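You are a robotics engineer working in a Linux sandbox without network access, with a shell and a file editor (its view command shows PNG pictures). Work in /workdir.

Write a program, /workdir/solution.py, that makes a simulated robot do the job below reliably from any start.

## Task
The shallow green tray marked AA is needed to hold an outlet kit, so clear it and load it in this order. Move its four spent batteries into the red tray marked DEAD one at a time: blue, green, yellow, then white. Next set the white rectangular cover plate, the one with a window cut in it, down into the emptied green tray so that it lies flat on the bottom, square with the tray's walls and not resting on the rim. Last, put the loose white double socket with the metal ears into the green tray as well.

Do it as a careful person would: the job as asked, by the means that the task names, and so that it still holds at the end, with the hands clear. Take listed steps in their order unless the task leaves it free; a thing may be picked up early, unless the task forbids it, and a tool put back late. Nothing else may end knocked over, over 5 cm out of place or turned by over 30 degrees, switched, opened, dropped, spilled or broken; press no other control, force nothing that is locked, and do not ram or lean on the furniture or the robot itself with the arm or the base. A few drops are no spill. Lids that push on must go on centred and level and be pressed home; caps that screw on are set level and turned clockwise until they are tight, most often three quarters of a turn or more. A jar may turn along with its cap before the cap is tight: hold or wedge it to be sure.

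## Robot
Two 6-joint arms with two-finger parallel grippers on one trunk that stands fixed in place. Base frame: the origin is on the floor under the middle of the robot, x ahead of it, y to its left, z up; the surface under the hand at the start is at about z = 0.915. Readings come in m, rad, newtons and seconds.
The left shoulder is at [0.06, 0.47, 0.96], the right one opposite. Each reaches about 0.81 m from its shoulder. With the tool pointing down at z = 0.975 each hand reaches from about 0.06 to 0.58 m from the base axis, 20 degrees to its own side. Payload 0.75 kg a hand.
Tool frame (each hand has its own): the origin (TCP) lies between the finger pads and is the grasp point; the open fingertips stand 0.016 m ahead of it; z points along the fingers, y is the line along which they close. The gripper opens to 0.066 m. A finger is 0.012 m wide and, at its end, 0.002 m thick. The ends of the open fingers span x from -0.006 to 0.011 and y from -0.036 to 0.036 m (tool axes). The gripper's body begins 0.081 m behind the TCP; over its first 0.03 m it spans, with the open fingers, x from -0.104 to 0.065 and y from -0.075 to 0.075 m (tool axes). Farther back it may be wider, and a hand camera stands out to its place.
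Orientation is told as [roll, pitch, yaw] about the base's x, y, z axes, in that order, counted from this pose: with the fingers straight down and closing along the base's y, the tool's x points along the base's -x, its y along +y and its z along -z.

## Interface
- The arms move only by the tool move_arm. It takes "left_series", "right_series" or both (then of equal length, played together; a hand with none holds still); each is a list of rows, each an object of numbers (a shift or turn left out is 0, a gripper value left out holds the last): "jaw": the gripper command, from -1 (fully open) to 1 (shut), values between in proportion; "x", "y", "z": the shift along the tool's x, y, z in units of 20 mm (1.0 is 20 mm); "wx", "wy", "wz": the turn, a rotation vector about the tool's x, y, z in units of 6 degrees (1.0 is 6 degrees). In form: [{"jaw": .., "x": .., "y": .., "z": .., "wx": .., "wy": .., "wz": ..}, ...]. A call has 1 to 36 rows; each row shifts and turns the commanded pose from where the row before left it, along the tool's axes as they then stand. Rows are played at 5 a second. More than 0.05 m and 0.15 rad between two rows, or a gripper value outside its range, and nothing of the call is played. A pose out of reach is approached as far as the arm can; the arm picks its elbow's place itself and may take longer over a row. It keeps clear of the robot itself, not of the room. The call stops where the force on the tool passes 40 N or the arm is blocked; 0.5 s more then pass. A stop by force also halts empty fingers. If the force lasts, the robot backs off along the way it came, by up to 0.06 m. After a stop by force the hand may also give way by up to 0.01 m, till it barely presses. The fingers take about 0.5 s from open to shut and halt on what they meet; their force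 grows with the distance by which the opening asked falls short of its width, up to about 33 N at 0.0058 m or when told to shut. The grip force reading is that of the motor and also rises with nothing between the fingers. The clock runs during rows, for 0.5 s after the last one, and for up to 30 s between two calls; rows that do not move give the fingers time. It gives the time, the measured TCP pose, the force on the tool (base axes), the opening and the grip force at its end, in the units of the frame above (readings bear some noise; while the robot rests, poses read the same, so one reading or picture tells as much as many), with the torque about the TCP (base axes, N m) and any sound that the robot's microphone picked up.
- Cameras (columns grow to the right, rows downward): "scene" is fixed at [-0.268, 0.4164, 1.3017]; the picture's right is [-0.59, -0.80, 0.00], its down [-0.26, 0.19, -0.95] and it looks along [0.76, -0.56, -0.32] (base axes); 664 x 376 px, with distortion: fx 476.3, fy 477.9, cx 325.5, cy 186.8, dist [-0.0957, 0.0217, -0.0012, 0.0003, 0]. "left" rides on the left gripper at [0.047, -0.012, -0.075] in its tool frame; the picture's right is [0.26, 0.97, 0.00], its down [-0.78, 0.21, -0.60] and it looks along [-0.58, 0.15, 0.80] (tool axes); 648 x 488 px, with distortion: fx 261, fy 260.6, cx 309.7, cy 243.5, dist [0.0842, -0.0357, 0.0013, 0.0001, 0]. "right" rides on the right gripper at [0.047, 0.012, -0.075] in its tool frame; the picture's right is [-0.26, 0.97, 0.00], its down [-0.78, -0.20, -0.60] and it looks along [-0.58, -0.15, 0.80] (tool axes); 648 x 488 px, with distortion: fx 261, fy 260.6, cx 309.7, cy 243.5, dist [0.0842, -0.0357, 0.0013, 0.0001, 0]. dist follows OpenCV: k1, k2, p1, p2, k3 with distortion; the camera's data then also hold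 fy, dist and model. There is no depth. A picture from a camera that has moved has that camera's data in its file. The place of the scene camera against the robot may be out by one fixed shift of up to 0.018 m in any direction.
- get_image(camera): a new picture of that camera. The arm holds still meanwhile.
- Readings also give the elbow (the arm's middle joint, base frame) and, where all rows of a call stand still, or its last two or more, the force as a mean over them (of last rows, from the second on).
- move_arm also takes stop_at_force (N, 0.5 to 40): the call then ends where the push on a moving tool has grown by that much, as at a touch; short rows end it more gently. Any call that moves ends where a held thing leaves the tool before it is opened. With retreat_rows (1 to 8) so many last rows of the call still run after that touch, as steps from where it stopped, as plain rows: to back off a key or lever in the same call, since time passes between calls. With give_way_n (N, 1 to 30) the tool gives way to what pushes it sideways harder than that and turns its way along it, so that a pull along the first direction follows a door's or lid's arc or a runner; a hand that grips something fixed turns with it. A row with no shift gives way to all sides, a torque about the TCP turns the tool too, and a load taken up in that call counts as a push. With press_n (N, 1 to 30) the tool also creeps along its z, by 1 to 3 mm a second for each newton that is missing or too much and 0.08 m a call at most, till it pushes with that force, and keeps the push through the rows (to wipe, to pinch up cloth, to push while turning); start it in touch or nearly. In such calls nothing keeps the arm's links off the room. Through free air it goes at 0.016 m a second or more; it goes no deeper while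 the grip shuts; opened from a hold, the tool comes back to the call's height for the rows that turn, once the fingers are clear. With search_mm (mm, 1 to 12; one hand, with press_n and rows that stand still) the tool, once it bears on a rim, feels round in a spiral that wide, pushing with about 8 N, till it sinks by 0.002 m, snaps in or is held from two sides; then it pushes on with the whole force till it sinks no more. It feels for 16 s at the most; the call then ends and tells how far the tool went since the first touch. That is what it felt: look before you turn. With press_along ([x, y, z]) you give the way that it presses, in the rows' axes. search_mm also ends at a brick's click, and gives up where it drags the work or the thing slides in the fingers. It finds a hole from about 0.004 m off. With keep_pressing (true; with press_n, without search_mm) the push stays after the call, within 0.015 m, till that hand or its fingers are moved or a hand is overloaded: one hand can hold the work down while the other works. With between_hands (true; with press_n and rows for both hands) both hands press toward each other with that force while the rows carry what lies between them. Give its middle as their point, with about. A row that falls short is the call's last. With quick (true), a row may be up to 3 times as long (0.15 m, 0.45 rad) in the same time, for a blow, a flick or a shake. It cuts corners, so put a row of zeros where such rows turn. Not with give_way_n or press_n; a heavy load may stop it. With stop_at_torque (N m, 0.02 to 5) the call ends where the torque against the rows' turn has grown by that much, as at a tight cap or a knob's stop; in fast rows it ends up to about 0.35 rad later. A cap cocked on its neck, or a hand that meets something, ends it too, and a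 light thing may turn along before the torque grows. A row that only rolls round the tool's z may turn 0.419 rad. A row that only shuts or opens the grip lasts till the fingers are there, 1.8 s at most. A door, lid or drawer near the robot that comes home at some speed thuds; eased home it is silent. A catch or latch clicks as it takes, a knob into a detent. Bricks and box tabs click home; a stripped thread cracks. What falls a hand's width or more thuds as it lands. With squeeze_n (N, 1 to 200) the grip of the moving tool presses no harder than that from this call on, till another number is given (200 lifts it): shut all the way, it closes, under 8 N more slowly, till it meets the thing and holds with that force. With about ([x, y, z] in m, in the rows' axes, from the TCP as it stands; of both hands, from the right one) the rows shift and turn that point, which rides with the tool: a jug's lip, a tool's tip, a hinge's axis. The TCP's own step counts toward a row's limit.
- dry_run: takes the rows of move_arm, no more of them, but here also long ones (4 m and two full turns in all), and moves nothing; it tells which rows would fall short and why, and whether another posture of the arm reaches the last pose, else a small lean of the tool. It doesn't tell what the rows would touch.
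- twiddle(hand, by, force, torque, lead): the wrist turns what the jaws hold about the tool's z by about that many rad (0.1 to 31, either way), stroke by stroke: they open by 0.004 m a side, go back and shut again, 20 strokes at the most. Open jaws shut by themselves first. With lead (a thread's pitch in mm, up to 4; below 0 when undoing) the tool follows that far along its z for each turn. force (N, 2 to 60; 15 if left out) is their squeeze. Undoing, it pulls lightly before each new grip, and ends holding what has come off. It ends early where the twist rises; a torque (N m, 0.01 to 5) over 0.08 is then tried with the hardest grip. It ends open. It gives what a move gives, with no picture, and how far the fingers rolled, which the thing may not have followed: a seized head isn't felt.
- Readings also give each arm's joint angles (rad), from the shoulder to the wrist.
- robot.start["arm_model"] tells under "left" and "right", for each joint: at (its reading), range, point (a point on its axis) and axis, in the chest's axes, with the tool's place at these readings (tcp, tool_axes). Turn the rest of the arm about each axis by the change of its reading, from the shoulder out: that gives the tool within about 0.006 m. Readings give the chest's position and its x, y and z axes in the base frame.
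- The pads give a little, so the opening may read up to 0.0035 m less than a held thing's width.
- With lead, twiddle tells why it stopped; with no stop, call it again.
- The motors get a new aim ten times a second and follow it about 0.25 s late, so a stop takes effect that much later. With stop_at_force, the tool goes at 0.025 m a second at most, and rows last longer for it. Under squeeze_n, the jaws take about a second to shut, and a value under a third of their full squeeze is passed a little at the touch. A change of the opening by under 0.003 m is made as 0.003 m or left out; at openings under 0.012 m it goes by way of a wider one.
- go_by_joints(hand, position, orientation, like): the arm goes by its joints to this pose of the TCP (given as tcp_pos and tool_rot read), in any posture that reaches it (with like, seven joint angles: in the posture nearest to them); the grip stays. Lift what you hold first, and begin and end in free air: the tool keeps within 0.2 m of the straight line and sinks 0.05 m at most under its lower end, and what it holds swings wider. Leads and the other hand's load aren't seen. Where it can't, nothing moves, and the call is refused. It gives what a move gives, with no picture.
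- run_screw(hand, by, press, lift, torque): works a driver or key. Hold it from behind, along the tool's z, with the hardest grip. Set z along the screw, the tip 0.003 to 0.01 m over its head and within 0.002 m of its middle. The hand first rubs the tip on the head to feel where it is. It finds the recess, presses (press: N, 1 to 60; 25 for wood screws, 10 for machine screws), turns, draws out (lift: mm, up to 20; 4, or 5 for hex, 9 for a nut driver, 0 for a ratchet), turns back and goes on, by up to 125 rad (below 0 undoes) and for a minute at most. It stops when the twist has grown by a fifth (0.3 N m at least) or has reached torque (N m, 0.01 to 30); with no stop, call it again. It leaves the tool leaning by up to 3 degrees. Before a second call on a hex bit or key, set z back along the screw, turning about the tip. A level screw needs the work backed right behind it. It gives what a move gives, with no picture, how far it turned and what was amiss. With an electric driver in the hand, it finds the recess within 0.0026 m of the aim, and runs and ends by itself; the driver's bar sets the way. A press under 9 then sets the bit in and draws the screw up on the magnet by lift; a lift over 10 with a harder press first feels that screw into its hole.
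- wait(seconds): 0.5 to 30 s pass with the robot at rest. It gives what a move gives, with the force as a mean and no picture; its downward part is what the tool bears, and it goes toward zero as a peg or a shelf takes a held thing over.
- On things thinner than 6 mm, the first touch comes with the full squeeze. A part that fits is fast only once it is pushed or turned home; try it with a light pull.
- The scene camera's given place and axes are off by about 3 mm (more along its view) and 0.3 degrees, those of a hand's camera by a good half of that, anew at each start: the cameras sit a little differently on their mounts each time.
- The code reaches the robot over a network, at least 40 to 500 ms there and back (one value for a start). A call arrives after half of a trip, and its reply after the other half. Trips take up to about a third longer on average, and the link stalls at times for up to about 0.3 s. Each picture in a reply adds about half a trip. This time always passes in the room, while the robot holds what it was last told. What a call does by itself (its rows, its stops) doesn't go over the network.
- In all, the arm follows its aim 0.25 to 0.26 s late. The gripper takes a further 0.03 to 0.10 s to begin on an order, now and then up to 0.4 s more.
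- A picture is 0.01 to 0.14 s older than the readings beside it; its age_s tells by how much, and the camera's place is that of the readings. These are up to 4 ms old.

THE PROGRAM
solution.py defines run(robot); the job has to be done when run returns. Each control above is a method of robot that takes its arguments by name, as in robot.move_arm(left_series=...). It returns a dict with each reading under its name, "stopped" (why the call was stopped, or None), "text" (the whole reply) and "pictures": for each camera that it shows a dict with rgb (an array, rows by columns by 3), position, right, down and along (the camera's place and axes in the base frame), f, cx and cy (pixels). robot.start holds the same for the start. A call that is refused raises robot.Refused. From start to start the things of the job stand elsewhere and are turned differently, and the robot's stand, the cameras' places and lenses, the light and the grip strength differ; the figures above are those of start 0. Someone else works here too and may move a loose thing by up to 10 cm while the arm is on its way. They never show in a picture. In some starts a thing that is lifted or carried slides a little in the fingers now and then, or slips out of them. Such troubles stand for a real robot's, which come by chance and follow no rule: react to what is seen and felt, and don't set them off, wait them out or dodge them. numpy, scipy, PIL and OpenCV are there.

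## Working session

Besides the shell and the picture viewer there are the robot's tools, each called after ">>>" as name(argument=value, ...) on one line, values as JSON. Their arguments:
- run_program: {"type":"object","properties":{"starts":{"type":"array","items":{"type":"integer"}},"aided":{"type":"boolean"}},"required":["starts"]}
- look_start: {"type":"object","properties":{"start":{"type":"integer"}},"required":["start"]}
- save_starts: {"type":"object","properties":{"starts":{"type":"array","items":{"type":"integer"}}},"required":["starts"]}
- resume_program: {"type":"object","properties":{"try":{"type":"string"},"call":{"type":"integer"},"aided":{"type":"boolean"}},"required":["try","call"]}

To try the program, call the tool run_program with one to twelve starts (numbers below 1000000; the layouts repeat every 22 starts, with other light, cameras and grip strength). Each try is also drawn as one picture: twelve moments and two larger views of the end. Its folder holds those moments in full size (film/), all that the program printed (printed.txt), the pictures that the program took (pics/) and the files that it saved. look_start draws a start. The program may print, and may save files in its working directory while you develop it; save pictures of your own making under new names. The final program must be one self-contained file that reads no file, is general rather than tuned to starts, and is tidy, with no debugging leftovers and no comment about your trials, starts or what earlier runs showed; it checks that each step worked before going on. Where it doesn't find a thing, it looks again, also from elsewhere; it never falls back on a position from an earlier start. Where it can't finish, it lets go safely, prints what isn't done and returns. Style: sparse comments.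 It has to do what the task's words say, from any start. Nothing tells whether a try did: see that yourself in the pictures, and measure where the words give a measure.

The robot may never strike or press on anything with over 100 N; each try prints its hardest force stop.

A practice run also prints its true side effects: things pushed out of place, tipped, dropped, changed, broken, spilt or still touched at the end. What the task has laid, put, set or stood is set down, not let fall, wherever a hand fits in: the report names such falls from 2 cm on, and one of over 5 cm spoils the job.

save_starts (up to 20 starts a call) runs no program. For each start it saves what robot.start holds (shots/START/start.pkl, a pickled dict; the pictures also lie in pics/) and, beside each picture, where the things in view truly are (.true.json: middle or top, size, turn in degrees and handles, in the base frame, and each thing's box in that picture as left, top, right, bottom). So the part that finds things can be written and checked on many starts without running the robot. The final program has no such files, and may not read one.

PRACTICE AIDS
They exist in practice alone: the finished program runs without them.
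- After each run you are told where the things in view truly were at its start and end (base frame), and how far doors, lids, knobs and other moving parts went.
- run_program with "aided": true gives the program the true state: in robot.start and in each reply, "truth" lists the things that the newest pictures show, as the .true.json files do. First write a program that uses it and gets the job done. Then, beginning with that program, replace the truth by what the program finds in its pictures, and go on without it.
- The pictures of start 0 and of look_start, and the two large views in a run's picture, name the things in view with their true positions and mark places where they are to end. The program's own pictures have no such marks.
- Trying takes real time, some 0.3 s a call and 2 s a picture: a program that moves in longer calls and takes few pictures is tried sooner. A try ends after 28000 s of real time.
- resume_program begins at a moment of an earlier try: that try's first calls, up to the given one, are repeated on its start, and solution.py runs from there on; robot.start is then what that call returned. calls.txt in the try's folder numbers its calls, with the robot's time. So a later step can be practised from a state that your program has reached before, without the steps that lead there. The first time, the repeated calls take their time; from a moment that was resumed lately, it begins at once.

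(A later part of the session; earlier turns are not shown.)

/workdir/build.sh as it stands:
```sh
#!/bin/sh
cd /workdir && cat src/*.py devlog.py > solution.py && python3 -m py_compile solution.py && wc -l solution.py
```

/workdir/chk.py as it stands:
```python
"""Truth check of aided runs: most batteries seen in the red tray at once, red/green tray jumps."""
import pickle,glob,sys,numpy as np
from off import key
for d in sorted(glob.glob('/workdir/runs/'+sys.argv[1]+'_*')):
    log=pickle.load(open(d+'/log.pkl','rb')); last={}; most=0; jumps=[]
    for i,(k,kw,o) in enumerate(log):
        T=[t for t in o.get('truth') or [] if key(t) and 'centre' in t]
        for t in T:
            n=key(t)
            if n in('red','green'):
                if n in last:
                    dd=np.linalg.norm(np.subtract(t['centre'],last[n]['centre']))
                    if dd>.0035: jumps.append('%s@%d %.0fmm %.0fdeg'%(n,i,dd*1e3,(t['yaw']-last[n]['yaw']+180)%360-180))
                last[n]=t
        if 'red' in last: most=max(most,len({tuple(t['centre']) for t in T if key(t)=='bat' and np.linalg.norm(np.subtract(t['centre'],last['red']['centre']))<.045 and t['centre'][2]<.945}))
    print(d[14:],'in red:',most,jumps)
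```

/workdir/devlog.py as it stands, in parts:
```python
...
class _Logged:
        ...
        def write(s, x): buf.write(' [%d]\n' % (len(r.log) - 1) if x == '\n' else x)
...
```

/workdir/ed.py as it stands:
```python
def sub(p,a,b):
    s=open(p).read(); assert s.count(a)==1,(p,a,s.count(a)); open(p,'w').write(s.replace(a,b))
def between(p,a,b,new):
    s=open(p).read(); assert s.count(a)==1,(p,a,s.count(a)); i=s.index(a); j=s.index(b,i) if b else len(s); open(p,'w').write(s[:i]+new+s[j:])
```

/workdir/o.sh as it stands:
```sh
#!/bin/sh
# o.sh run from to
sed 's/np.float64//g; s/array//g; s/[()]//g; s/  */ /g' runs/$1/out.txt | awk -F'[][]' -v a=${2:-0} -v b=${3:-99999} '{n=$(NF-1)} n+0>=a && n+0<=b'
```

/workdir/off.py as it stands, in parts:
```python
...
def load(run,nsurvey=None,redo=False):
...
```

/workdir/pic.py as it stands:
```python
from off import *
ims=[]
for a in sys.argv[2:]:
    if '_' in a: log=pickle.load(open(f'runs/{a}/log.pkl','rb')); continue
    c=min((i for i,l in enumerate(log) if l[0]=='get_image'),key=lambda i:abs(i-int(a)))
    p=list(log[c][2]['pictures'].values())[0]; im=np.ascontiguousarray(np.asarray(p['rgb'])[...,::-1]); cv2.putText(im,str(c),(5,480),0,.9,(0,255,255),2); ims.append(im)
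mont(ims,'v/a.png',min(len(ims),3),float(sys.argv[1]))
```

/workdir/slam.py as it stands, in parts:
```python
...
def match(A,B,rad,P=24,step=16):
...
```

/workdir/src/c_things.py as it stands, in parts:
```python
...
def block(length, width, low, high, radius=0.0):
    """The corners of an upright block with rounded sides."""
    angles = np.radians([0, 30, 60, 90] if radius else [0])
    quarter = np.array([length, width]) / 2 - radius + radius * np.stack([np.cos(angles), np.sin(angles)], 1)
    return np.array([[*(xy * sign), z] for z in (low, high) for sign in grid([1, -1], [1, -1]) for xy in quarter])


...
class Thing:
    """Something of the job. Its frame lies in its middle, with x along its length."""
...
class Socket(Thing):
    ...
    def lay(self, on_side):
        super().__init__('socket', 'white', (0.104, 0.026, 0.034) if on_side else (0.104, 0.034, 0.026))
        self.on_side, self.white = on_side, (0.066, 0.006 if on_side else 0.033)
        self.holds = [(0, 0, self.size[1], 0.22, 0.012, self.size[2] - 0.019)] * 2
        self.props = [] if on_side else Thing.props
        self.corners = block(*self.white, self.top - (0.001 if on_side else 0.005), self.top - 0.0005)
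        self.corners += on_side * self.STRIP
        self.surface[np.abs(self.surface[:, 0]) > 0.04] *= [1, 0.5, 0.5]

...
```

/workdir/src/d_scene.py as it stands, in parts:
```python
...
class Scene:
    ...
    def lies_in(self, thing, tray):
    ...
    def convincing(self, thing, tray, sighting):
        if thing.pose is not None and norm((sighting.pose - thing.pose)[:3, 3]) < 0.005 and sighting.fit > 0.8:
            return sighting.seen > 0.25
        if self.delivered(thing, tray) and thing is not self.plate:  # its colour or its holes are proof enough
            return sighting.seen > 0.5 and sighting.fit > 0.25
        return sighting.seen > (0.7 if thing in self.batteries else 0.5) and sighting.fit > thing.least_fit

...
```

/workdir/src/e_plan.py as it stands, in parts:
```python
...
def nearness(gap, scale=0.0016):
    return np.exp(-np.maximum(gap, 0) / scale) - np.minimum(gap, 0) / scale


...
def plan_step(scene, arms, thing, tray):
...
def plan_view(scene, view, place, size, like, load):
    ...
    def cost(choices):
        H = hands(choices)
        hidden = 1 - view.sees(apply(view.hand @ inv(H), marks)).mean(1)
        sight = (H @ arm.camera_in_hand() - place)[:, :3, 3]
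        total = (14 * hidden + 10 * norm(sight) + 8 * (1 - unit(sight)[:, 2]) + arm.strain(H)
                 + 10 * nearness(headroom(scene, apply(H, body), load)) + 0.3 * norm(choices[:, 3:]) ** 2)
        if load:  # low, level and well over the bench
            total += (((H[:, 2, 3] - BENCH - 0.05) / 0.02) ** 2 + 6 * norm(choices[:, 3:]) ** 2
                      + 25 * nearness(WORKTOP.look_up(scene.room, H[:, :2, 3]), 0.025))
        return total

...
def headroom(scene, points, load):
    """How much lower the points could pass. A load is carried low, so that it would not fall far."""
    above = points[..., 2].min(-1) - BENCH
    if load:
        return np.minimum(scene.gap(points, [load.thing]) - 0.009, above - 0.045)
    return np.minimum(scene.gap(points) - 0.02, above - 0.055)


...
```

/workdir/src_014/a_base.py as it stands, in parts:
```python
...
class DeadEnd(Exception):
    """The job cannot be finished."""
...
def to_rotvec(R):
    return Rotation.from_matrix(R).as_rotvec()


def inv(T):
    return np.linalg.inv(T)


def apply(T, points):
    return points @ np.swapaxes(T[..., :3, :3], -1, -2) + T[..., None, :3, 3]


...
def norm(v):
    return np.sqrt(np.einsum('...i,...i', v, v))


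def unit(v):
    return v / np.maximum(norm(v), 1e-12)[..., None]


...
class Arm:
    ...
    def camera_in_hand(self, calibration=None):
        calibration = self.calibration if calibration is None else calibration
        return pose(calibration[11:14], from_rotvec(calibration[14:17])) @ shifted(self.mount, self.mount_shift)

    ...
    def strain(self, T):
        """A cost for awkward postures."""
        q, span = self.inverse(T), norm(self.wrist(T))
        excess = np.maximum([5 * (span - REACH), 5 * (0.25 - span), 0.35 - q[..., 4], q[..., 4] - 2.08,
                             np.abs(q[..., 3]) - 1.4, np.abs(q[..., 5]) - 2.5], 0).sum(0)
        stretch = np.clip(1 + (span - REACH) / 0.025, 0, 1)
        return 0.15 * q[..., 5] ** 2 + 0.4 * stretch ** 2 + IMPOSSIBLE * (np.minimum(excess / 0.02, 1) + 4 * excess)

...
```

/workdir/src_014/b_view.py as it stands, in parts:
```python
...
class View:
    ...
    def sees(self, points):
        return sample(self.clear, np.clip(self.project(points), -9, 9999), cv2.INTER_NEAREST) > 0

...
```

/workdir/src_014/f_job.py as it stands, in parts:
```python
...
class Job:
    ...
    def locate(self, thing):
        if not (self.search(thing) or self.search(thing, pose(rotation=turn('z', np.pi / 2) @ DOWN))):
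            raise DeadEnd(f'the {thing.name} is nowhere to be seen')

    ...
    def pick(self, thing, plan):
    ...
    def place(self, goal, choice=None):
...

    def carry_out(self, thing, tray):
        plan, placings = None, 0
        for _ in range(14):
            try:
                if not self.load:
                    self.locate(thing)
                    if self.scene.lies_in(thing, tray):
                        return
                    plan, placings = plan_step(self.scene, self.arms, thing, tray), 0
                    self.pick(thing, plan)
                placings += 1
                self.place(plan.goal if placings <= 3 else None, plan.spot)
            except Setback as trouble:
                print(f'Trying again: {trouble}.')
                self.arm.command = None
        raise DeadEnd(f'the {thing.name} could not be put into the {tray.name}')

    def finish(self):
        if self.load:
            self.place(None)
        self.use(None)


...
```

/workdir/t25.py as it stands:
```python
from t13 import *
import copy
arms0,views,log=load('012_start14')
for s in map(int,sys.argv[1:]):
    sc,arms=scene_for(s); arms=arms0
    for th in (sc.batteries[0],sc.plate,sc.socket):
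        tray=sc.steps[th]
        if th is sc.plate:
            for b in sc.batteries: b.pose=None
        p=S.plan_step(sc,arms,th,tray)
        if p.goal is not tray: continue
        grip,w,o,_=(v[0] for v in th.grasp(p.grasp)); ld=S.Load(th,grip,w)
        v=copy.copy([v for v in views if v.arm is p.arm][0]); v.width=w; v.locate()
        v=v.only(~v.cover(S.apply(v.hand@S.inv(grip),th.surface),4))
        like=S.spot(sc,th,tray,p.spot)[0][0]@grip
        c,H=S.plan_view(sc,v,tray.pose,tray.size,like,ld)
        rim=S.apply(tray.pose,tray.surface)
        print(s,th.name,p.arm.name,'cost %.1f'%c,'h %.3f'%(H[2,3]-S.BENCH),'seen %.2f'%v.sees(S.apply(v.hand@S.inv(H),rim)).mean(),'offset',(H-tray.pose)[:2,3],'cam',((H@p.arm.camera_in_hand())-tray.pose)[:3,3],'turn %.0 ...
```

```bash
cd /workdir && export OMP_NUM_THREADS=1; python3 - <<'E'
from ed import *
C='src/c_things.py'; D='src/d_scene.py'
for p in (C,D,'src/e_plan.py'):
    s=open(p).read().replace('PROPS','props').replace('TILTS','tilts'); open(p,'w').write(s)
if 'self.props' not in open(C).read():
    sub(C,"        self.corners = block(*self.white,","        self.props = [] if on_side else Thing.props\n        self.corners = block(*self.white,")
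E
./build.sh; ./o.sh 015_start38 150 186 | cut -c1-100; echo; ./o.sh 015_start41 168 186 | cut -c1-100; python3 chk.py 015
```

```text
1479 solution.py
#lower 3.1 [-0.7 -0. 1. ] [0. 0. 0.1] [150]
#closed 0.0175 [-0.4 0.2 1.6] [152]
#place None [ 0.3694 -0.0391 0.9175] 90.4 lean 0 [152]
TEST DROP plate 0.965 [156]
Trying again: the cover plate is not in the fingers. [156]
#view right [3.8, 2.1] [ 0.387 -0.029 0.991] [156]
#find cover plate 1.0, 1.0, [ 0.3705, -0.0378, 0.9175], 89.8, 0.0 [160]
#pick cover plate left 2.9 w 0.0185 0.0365 lean 15 [[-1. 0.77 0.33 0.07 1. 0.16]] [160]
#follow cover plate 0.85 0.94 [-0.2 1.1 0. ] [164]
#near [-1.7 1.3 -3.3] [167]
#lower 2.0 [-0.4 0. 0.3] [-0.1 0.1 0.1] [169]
#closed 0.0 [ 0.1 -1.3 5.8] [171]
Trying again: the fingers missed the cover plate. [174]
#view left [2.7, 3.1] [ 0.363 -0.042 1. ] [174]
#find cover plate 1.0, 1.0, [ 0.3693, -0.0372, 0.9175], 90.0, 0.0 [178]
#pick cover plate left 2.9 w 0.0185 0.0364 lean 16 [[-1. 1. 0.34 0.03 0.99 0.13]] [178]
#follow cover plate 0.84 0.94 [-0. 0.5 0. ] [181]
#near [-0.8 -0. -0.4] [183]
#lower 2.0 [-0.2 0.3 0.4] [-0.1 -0.1 -0.2] [184]
#closed 0.0175 [-0.2 0.1 0.5] [186]
#view left [10.1] [0.456 0.18 0.984] [186]

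#lower 2.0 [ 0.1 -0. -3.6] [ 0.1 0.2 -0.1] [168]
#closed 0.0177 [ 0.1 0.3 -4.2] [170]
#view left [10.8] [0.375 0.258 0.981] [170]
#held 0.6 0.98 [-1.2 0.3 0.6] [-0.6 -0.1 -1.2] [174]
#find green tray 0.77, 0.65, [0.4115, 0.0047, 0.926 ], 87.1, 0.0 [174]
#place green tray [0.4149 0.0045 0.928 ] 87.1 lean 16 [174]
#held 0.62 0.91 [ 0.1 -0.1 0.1] [0.3 0. 0.1] [177]
#follow green tray 0.23 0.15 [-0.9 0.2 0. ] [177]
Trying again: the green tray has moved. [177]
#view left [12.1] [0.437 0.022 0.975] [177]
#held 0.62 1.0 [ 0.1 0.1 -0. ] [-0.3 -0. 0.1] [181]
#find green tray None [181]
#view left [11.5] [0.428 0.017 0.98 ] [181]
#held 0.63 1.0 [-0. -0.1 -0.2] [-0.3 0.1 0.1] [183]
#find green tray None [183]
#view left [11.1] [0.407 0.06 0.972] [183]
#held 0.63 1.0 [ 0. -0.1 -0. ] [ 0.2 -0. 0.1] [185]
#find green tray None [185]
#view left [13.6] [0.368 0.048 0.97 ] [185]
015_start25 in red: 4 []
015_start27 in red: 4 ['red@83 4mm 0deg']
015_start36 in red: 4 ['red@12 67mm 0deg']
015_start37 in red: 4 ['red@26 58mm 0deg', 'red@27 9mm 0deg']
015_start38 in red: 4 []
015_start39 in red: 4 []
015_start40 in red: 4 ['green@189 4mm -1deg']
015_start41 in red: 4 []
```

```bash
cd /workdir && export OMP_NUM_THREADS=1; ./o.sh 015_start41 186 204 | cut -c1-100; python3 pic.py 0.6 015_start41 174 177 181 185 && echo ok; for d in runs/01[345]_*; do grep -A1 '^#held' $d/out.txt | grep '#find green'; done | sed 's/np.float64//g; s/[()]//g' | awk '{print $4,$5}' | tr -d ',' | sort | tr '\n' ';'
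```

```text
#held 0.64 0.81 [0. 0. 0.5] [ 0.4 0.6 -0. ] [187]
#find green tray None [187]
#view left [13.0] [0.37 0.195 0.974] [187]
#held 0.63 0.96 [ 0. 0. -0.5] [-0.8 -0.2 0.1] [189]
#find green tray 0.32, 1.0, [0.4125, 0.0068, 0.926 ], 86.6, 0.0 [189]
#find blue battery 1, 0.26, [0.2714, 0.1662, 0.926 ], 8.5, 0.0 [189]
#find yellow battery 0.71, 0.96, [0.2731, 0.141 , 0.926 ], 1.4, 0.0 [189]
#find white battery 0.71, 0.8, [0.263 , 0.1272, 0.926 ], 0.2, 0.0 [189]
#view left [10.9] [0.387 0.257 0.979] [189]
#held 0.63 1.0 [ 0. -0.1 -0.1] [ 0.1 -0.3 0.1] [191]
#find green tray 0.78, 0.77, [0.4136, 0.0066, 0.926 ], 89.5, 0.0 [191]
#place green tray [0.417 0.0066 0.9275] 89.5 lean 16 [191]
#held 0.63 0.88 [0.1 0. 0.2] [ 0.5 -0.1 0.1] [194]
#follow green tray 0.23 0.25 [-1.7 0.8 0. ] [194]
#near [-0.7 -0.1 -1.8] [196]
#lower 1.0 [ 0.1 -0.3 0. ] [ 0.1 0.1 -0.1] [197]
#view left [3.0, 4.1] [ 0.4 -0.002 1.058] [201]
#find green tray 1.0, 0.78, [0.4123, 0.0094, 0.926 ], 89.9, 0.0 [204]
#find cover plate 1.0, 1.0, [0.416 , 0.0069, 0.9215], 89.2, 0.0 [204]
#view left [1.9, 3.0] [ 0.293 -0.04 0.993] [204]
ok
0.27 1.0;0.28 0.94;0.28 1.0;0.3 0.84;0.3 1.0;0.31 0.98;0.31 1.0;0.32 1.0;0.32 1.0;0.32 1.0;0.34 0.81;0.36 1.0;0.36 1.0;0.37 0.98;0.37 0.98;0.38 1.0;0.39 0.95;0.44 1.0;0.45 1.0;0.46 0.95;0.46 1.0;0.49 0.84;0.49 1.0;0.52 1.0;0.53 0.67;0.53 1.0;0.54 1.0;0.55 1.0;0.56 0.68;0.59 0.9;0.6 0.73;0.6 1.0;0.6 1.0;0.61 0.97;0.62 1.0;0.62 1.0;0.63 1.0;0.63 1.0;0.64 1.0;0.68 0.72;0.68 0.97;0.74 0.75;0.75 1.0;0.77 0.65;0.77 0.76;0.78 0.77;0.79 0.84;0.8 1.0;0.83 0.65;0.83 1.0;0.85 0.77;0.85 0.78;0.85 0.91;0.86 0.75;0.87 0.99;0.88 1.0;0.89 1.0;0.94 0.98;0.94 1.0;0.98 0.92;0.98 0.99;1.0 0.81;1.0 0.83;1.0 0.99;1.0 1.0;1.0 1.0;None [153];None [153];None [155];None [159];None [160];None [161];None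 [164];None [165];None [178];None [180];None [181];None [183];None [184];None [185];None [186];None [187];None [190];None [192];None [196];None [198];None [198];
```

View /workdir/v/a.png

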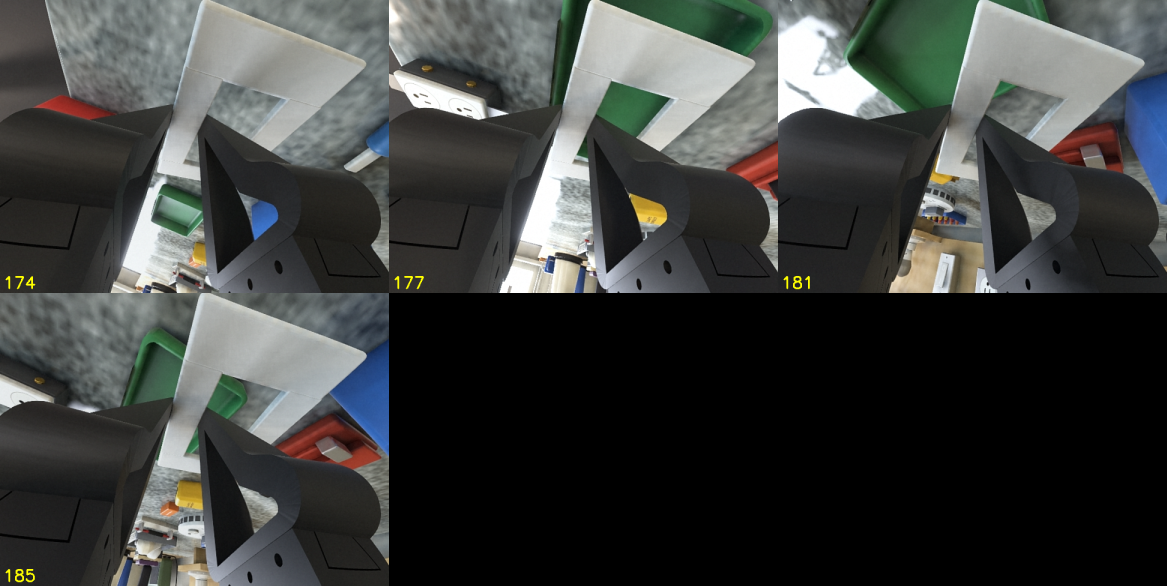

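```bash
cd /workdir && export OMP_NUM_THREADS=1; python3 - <<'E'
from ed import *
P='src/e_plan.py'; F='src/f_job.py'; D='src/d_scene.py'
sub(P,"""        total = (14 * hidden + 10 * norm(sight) + 8 * (1 - unit(sight)[:, 2]) + arm.strain(H)
                 + 10 * nearness(headroom(scene, apply(H, body), load)) + 0.3 * norm(choices[:, 3:]) ** 2)
""","""        total = 14 * hidden + 14 * hidden ** 4 + 10 * norm(sight) + (norm(sight) / 0.24) ** 6
        total += 8 * (1 - unit(sight)[:, 2]) + 0.3 * norm(choices[:, 3:]) ** 2
        total += arm.strain(H) + 10 * nearness(headroom(scene, apply(H, body), load))
""")
sub(P,"BENCH - 0.05) / 0.02) ** 2 + 6 * norm","BENCH - 0.05) / 0.02) ** 2 + 4 * norm")
sub(D,"""            return sighting.seen > 0.25
""","""            return sighting.seen > (0.18 if thing in self.trays else 0.25)
""")
between(F,"    def carry_out(self","    def finish","""    def carry_out(self, thing, tray):
        plan, placings = None, 0
        for attempt in range(14):
            try:
                if attempt == 0:
                    self.locate(tray)
                if not self.load:
                    self.locate(thing)
                    if self.scene.lies_in(thing, tray):
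                        return
                    plan, placings = plan_step(self.scene, self.arms, thing, tray), 0
                    self.pick(thing, plan)
                placings += 1
                self.place(plan.goal if placings <= 3 else None, plan.spot)
            except Setback as trouble:
                print(f'Trying again: {trouble}.')
                self.arm.command = None
        raise DeadEnd(f'the {thing.name} could not be put into the {tray.name}')

""")
between('t25.py',"        print(s,th.name",None,"        print(s,th.name[-5:],'h%.0f seen%.2f d%.2f turn%.0f;'%((H[2,3]-S.BENCH)*1e3,v.sees(S.apply(v.hand@S.inv(H),rim)).mean(),S.norm(((H@p.arm.camera_in_hand())-tray.pose)[:3,3]),np.degrees(S.norm(S.to_rotvec(H[:3,:3]@like[:3,:3].T)))),end=' ')\n    print()\n")
E
python3 t25.py 0 4 11 14 & python3 t25.py 17 19 1 3 > /tmp/b.txt; wait; cat /tmp/b.txt
```

```text
0 ttery h63 seen0.52 d0.14 turn35; 0 plate h63 seen0.88 d0.20 turn34; 0 ocket h61 seen0.67 d0.22 turn22; 
4 ttery h60 seen0.79 d0.14 turn36; 4 plate h63 seen0.85 d0.21 turn47; 4 ocket h61 seen0.62 d0.19 turn33; 
11 ttery h67 seen0.62 d0.15 turn32; 11 plate h63 seen0.52 d0.19 turn22; 11 ocket h59 seen0.85 d0.23 turn21; 
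14 plate h62 seen0.60 d0.19 turn36; 14 ocket h58 seen0.46 d0.16 turn55; 
17 plate h66 seen0.69 d0.20 turn23; 17 ocket h58 seen0.94 d0.24 turn19; 
19 ttery h61 seen0.67 d0.14 turn30; 19 plate h66 seen0.62 d0.18 turn11; 19 ocket h61 seen0.77 d0.19 turn31; 
1 ttery h68 seen0.77 d0.16 turn26; 1 plate h64 seen0.58 d0.18 turn34; 1 ocket h60 seen0.46 d0.20 turn43; 
3 ttery h60 seen0.94 d0.20 turn26; 3 plate h61 seen0.52 d0.18 turn27; 3 ocket h58 seen0.71 d0.22 turn28; 
```

```bash
cd /workdir && ./build.sh && python3 -c "import solution" && sed -n '268,273p' runs/015_start37/calls.txt | cut -c1-120; sed -n '244,248p' runs/015_start38/calls.txt | cut -c1-120
```

```text
1482 solution.py
268 646.0 s move_arm
269 647.2 s move_arm
270 649.2 s move_arm
271 650.4 s go_by_joints
272 652.3 s move_arm
273 655.1 s move_arm
244 491.5 s move_arm
245 494.7 s move_arm
246 495.8 s go_by_joints
247 499.2 s move_arm
248 499.3 s get_image
```

>>> resume_program(try="015_start38", call=248, aided=true)

```text
start 38: the program ran to its end; ended at 1189 s after 310 calls; force stops 1, the hardest at 40 N; side effects: none; picture: runs/016_start38/film.png
truly, at the start (base frame, m): AA battery middle [0.457, 0.085, 0.926], turned 58.0 degrees; parts bin middle [0.435, 0.281, 0.935], turned -112.0 degrees; AA battery middle [0.48, 0.07, 0.926], turned 58.0 degrees; AA battery middle [0.504, 0.055, 0.926], turned 58.0 degrees; AA battery middle [0.528, 0.04, 0.926], turned 58.0 degrees; cover plate middle [0.391, -0.191, 0.917], turned -50.0 degrees; aa bin top [0.491, 0.064, 0.919], turned -32.0 degrees; spare outlet middle [0.286, 0.071, 0.928], turned -5.0 degrees; parts bin middle [0.491, 0.064, 0.926], turned -32.0 degrees; wiring box middle [0.59, 0.2, 0.95], turned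 -5.0 degrees; outlet tester middle [0.581, -0.067, 0.933], turned -70.0 degrees; nine volt battery middle [0.58, -0.19, 0.923], turned -90.0 degrees; voltage pen middle [0.576, 0.357, 0.925], turned -86.0 degrees; battery tester slider middle [0.62, 0.038, 0.942], slid to -0.0 (shut 0.0, open 0.024); voltage pen power key middle [0.572, 0.41, 0.937], slid to -0.0 (shut 0.0, open 0.003); battery tester middle [0.63, 0.08, 0.93], turned -90.0 degrees
truly, at the end (base frame, m): parts bin middle [0.435, 0.281, 0.935], turned -112.0 degrees; AA battery middle [0.447, 0.261, 0.926], turned 67.0 degrees; AA battery middle [0.437, 0.278, 0.926], turned 67.0 degrees; cover plate middle [0.491, 0.064, 0.921], turned 56.0 degrees; aa bin top [0.49, 0.063, 0.919], turned -33.0 degrees; spare outlet middle [0.373, 0.199, 0.932], turned -159.0 degrees; parts bin middle [0.49, 0.063, 0.926], turned -33.0 degrees; voltage pen power key middle [0.572, 0.41, 0.937], slid to -0.0 (shut 0.0, open 0.003); voltage pen middle [0.576, 0.357, 0.925], turned -86.0 degrees; splicing stand middle [0.61, -0.34, 0.932], turned -10.0 degrees; battery pack middle [0.61, 0.6, 0.941], turned -90.0 degrees; warm white light bulb middle [0.657, -0.486, 0.942], turned -90.0 degrees; wiring box middle [0.591, 0.211, 0.95], turned -9.0 degrees; parts bin middle [0.66, -0.52, 0.93], turned -90.0 degrees; nine volt battery middle [0.58, -0.19, 0.923], turned -90.0 degrees
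truly, parts that move: battery tester slider slides from 0 (shut) to 24 (open) mm: -0 at the start, -0 to -0 on the way, -0 at the end; voltage pen power key slides from 0 (shut) to 3 (open) mm: -0 at the start, -0 to -0 on the way, -0 at the end; smoke alarm test button slides from 0 (shut) to 3 (open) mm: -0 at the start, -0 to -0 on the way, -0 at the end; label printer print key slides from 0 (shut) to 3 (open) mm: -0 at the start, -0 to -0 on the way, -0 at the end; label printer word dial turns from 0 (shut) to 140 (open) degrees: 0 at the start, 0 to 0 on the way, 0 at the end; label printer switch turns from -7 (shut) to 7 (open) degrees: -7 at the start, -7 to -7 on the way, -7 at the end; label printer lid turns from 0 (shut) to 100 (open) degrees: -0 at the start, -0 to -0 on the way, -0 at the end
ry has moved. [220]
Trying again: the fingers missed the white battery. [241]
Trying again: no hand can take the white battery to the red tray. [244]
Trying again: the white battery has moved. [258]
Trying again: no hand can take the white battery to the red tray. [284]
Trying again: the white battery has moved. [307]
Giving up: the white battery could not be put into the red tray. [307]
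Not done: white battery into the red tray, cover plate into the green tray, socket into the green tray. [307]
real 1273 s, cpu 163 s
```

```bash
cd /workdir && export OMP_NUM_THREADS=1; ./o.sh 016_start38 | grep -v "None\|#view\|find red\|find green tray" | cut -c1-125 | head -50; python3 - <<'E'
import pickle
log=pickle.load(open('/workdir/runs/016_start38/log.pkl','rb')); last=None
for i,(k,kw,o) in enumerate(log):
    for t in o.get('truth') or []:
        if t['name']=='wiring box' and (t['centre'],t['yaw'])!=last: last=(t['centre'],t['yaw']); print(i,last)
E
```

```text
#calibration 0.18486797971960076 [35]
#find cover plate 0.53, 1.0, [0.4899, 0.0641, 0.9215], 146.3, 0.0 [39]
#find cover plate 1.0, 1.0, [0.4897, 0.0637, 0.9215], 146.3, 0.0 [41]
#find white battery 1.0, 0.7, [0.4952, 0.0259, 0.931 ], 144.9, 0.0 [41]
#find socket 1.0, 1.0, [0.372 , 0.1968, 0.932 ], -69.0, 0.0 [43]
#find socket 1.0, 1.0, [0.3717, 0.1983, 0.932 ], -69.2, 0.0 [46]
#find white battery 1.0, 0.7, [0.4948, 0.0304, 0.931 ], 145.5, 0.0 [50]
#find cover plate 0.97, 1.0, [0.4891, 0.0639, 0.9215], 146.3, 0.0 [50]
#find white battery 1.0, 0.71, [0.5045, 0.0811, 0.931 ], 146.7, 0.0 [52]
#find cover plate 0.96, 1.0, [0.4889, 0.0641, 0.9215], 146.3, 0.0 [52]
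#find white battery 0.79, 0.8, [0.5206, 0.076 , 0.931 ], 148.7, 0.0 [54]
#find white battery 0.78, 0.8, [0.4516, 0.0624, 0.931 ], 146.5, 0.0 [56]
#find cover plate 0.79, 1.0, [0.4892, 0.0639, 0.9215], 146.3, 0.0 [56]
#find cover plate 0.81, 1.0, [0.4894, 0.0641, 0.9215], 146.3, 0.0 [58]
#find white battery 1.0, 0.71, [0.4807, 0.0435, 0.931 ], 146.5, 0.0 [60]
#find cover plate 0.88, 1.0, [0.4894, 0.064 , 0.9215], 146.4, 0.0 [60]
#find white battery 1.0, 0.68, [0.4531, 0.0572, 0.931 ], 148.5, 0.0 [62]
#find cover plate 0.84, 1.0, [0.4894, 0.0643, 0.9215], 146.5, 0.0 [62]
#find white battery 0.87, 0.81, [0.451 , 0.0621, 0.931 ], 146.2, 0.0 [66]
#find socket 0.81, 0.95, [0.3733, 0.1982, 0.932 ], -68.6, 0.0 [66]
#find white battery 1.0, 0.68, [0.4486, 0.0579, 0.931 ], 146.2, 0.0 [68]
#find socket 1.0, 1.0, [0.3723, 0.1988, 0.932 ], -69.1, 0.0 [74]
#find blue battery 1.0, 0.99, [0.4018, 0.2923, 0.926 ], 68.0, 0.0 [76]
#find socket 1.0, 0.98, [0.3717, 0.1994, 0.932 ], -69.2, 0.0 [76]
#find blue battery 1.0, 0.95, [0.4015, 0.2923, 0.926 ], 67.8, 0.0 [78]
#find white battery 1.0, 0.76, [0.4774, 0.0486, 0.931 ], 146.5, 0.0 [78]
#find cover plate 1.0, 0.99, [0.4891, 0.0641, 0.9215], 146.4, 0.0 [78]
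#find socket 1.0, 1.0, [0.3718, 0.199 , 0.932 ], -69.1, 0.0 [78]
#find blue battery 1.0, 0.9, [0.4017, 0.2921, 0.926 ], 68.1, 0.0 [80]
#find cover plate 1.0, 0.99, [0.4894, 0.0636, 0.9215], 146.4, 0.0 [80]
#find socket 1.0, 1.0, [0.3718, 0.1987, 0.932 ], -69.2, 0.0 [80]
#find white battery 1.0, 0.68, [0.5231, 0.071 , 0.931 ], 147.4, 0.0 [82]
#find cover plate 0.92, 1.0, [0.4892, 0.0641, 0.9215], 146.3, 0.0 [82]
#find green battery 0.88, 0.7, [0.4584, 0.0538, 0.9763], 163.9, 27.4 [84]
#find white battery 1.0, 0.73, [0.447 , 0.0584, 0.931 ], 147.3, 0.0 [84]
#find cover plate 1.0, 1.0, [0.4892, 0.0643, 0.9215], 146.4, 0.0 [84]
#find white battery 1.0, 0.68, [0.451 , 0.0605, 0.931 ], 147.3, 0.0 [88]
#find cover plate 1.0, 1.0, [0.4894, 0.064 , 0.9215], 146.3, 0.0 [88]
#find blue battery 0.66, 0.86, [0.4013, 0.2923, 0.926 ], 68.3, 0.0 [90]
#find white battery 1.0, 0.72, [0.4495, 0.0625, 0.931 ], 146.2, 0.0 [90]
#find cover plate 0.79, 1.0, [0.4891, 0.0643, 0.9215], 146.4, 0.0 [90]
#find white battery 1.0, 0.7, [0.5259, 0.0729, 0.931 ], 147.3, 0.0 [92]
#find cover plate 0.76, 1.0, [0.4892, 0.0641, 0.9215], 146.5, 0.0 [92]
#find white battery 1.0, 0.71, [0.5279, 0.067 , 0.931 ], 147.1, 0.0 [94]
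#find cover plate 0.85, 1.0, [0.4895, 0.0639, 0.9215], 146.3, 0.0 [94]
#find white battery 1.0, 0.69, [0.4986, 0.0255, 0.931 ], 144.8, 0.0 [96]
#find cover plate 0.81, 1.0, [0.4893, 0.0638, 0.9215], 146.3, 0.0 [96]
#find white battery 1.0, 0.73, [0.4801, 0.0438, 0.931 ], 146.4, 0.0 [98]
#find cover plate 0.92, 1.0, [0.4893, 0.064 , 0.9215], 146.4, 0.0 [98]
#find white battery 1.0, 0.69, [0.4742, 0.0395, 0.931 ], 146.3, 0.0 [100]
0 ([0.59, 0.2, 0.95], -5.0)
142 ([0.589, 0.196, 0.954], -4.0)
144 ([0.591, 0.188, 0.963], -4.0)
145 ([0.589, 0.187, 0.965], -5.0)
146 ([0.588, 0.189, 0.968], -5.0)
147 ([0.588, 0.19, 0.968], -5.0)
148 ([0.591, 0.192, 0.968], -6.0)
149 ([0.6, 0.188, 0.969], -6.0)
150 ([0.601, 0.189, 0.969], -6.0)
151 ([0.592, 0.212, 0.97], -7.0)
153 ([0.591, 0.211, 0.95], -9.0)
```

```bash
cd /workdir && export OMP_NUM_THREADS=1; ./o.sh 016_start38 101 156 | grep -v "None\|#view\|find red\|find green tray\|find cover\|find white\|find socket" | cut -c1-125 | head -24; python3 - <<'E'
import glob,re,collections,numpy as np
fits=collections.defaultdict(list)
for f in glob.glob('/workdir/runs/01[2-5]_*/out.txt'):
    picked=set(); last={}
    for l in open(f):
        l=l.replace('np.float64','')
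        m=re.match(r'#find (\w+) battery \(\(?([\d.]+)\)?, \(?([\d.]+)',l)
        if m: last[m[1]]=float(m[3])
        m=re.match(r'#pick (\w+) battery',l)
        if m: fits[m[1]+(' again' if m[1] in picked else '')].append(last[m[1]]); picked.add(m[1])
for k,v in fits.items(): print(k,len(v),sorted(v)[:7])
E
```

```text
#find green battery 1.0, 0.7, [0.4456, 0.2603, 0.926 ], 68.3, 0.0 [114]
#find green battery 1.0, 0.8, [0.4455, 0.261 , 0.926 ], 65.8, 0.0 [116]
#find blue battery 1.0, 0.89, [0.4016, 0.2921, 0.926 ], 67.6, 0.0 [116]
#find blue battery 1.0, 0.89, [0.4016, 0.2922, 0.926 ], 67.7, 0.0 [118]
#find green battery 1.0, 0.82, [0.4455, 0.2606, 0.926 ], 67.1, 0.0 [118]
#find yellow battery 0.71, 0.64, [ 0.5552, -0.0909, 0.9312], 131.6, 8.7 [122]
#find yellow battery 0.72, 0.89, [0.4369, 0.2777, 0.926 ], 69.9, 0.0 [127]
#find blue battery 0.73, 1.0, [0.402 , 0.2921, 0.926 ], 67.9, 0.0 [127]
#find green battery 0.56, 0.93, [0.4445, 0.2596, 0.926 ], 66.2, 0.0 [127]
#find yellow battery 1.0, 1.0, [0.4352, 0.2774, 0.926 ], 66.2, 0.0 [130]
#find blue battery 1.0, 0.95, [0.4013, 0.2922, 0.926 ], 67.5, 0.0 [130]
#find green battery 1.0, 0.74, [0.4453, 0.261 , 0.926 ], 68.2, 0.0 [130]
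#find blue battery 1.0, 0.93, [0.4016, 0.2921, 0.926 ], 67.3, 0.0 [132]
#find green battery 1.0, 0.76, [0.4458, 0.261 , 0.926 ], 67.6, 0.0 [132]
#find yellow battery 1.0, 1.0, [0.4357, 0.2775, 0.926 ], 66.4, 0.0 [132]
Trying again: no hand can take the white battery to the red tray. [134]
#pick white battery left 50.1 w 0.014 0.0282 lean 47 [[-1. -0.19 0.84 -1. 0.46 0.74]] [139]
#follow white battery 0.78 0.64 [ 1.3 -2.6 0. ] [143]
STOPPED stopped in row 15 left hand: the force on the tool passed its limit [149]
#near [ 0.2 -6.1 50.7] [149]
Trying again: the fingers did not get round the white battery. [151]
#pick white battery left 45.2 w 0.048 0.0605 lean 43 [[ 1. -0.94 0.75 -0.02 0.22 0.1 ]] [156]
blue 36 [0.9, 0.95, 0.97, 0.98, 0.98, 0.98, 0.98]
green 36 [0.88, 0.91, 0.92, 0.93, 0.94, 0.95, 0.95]
yellow 36 [0.83, 0.97, 0.97, 0.98, 0.98, 0.99, 0.99]
white 36 [0.92, 0.93, 0.97, 0.97, 0.98, 0.98, 0.98]
blue again 6 [1.0, 1.0, 1.0, 1.0, 1.0, 1.0]
yellow again 6 [0.98, 0.99, 0.99, 1.0, 1.0, 1.0]
white again 7 [0.93, 0.94, 0.96, 0.98, 0.99, 0.99, 1.0]
green again 3 [1.0, 1.0, 1.0]
```

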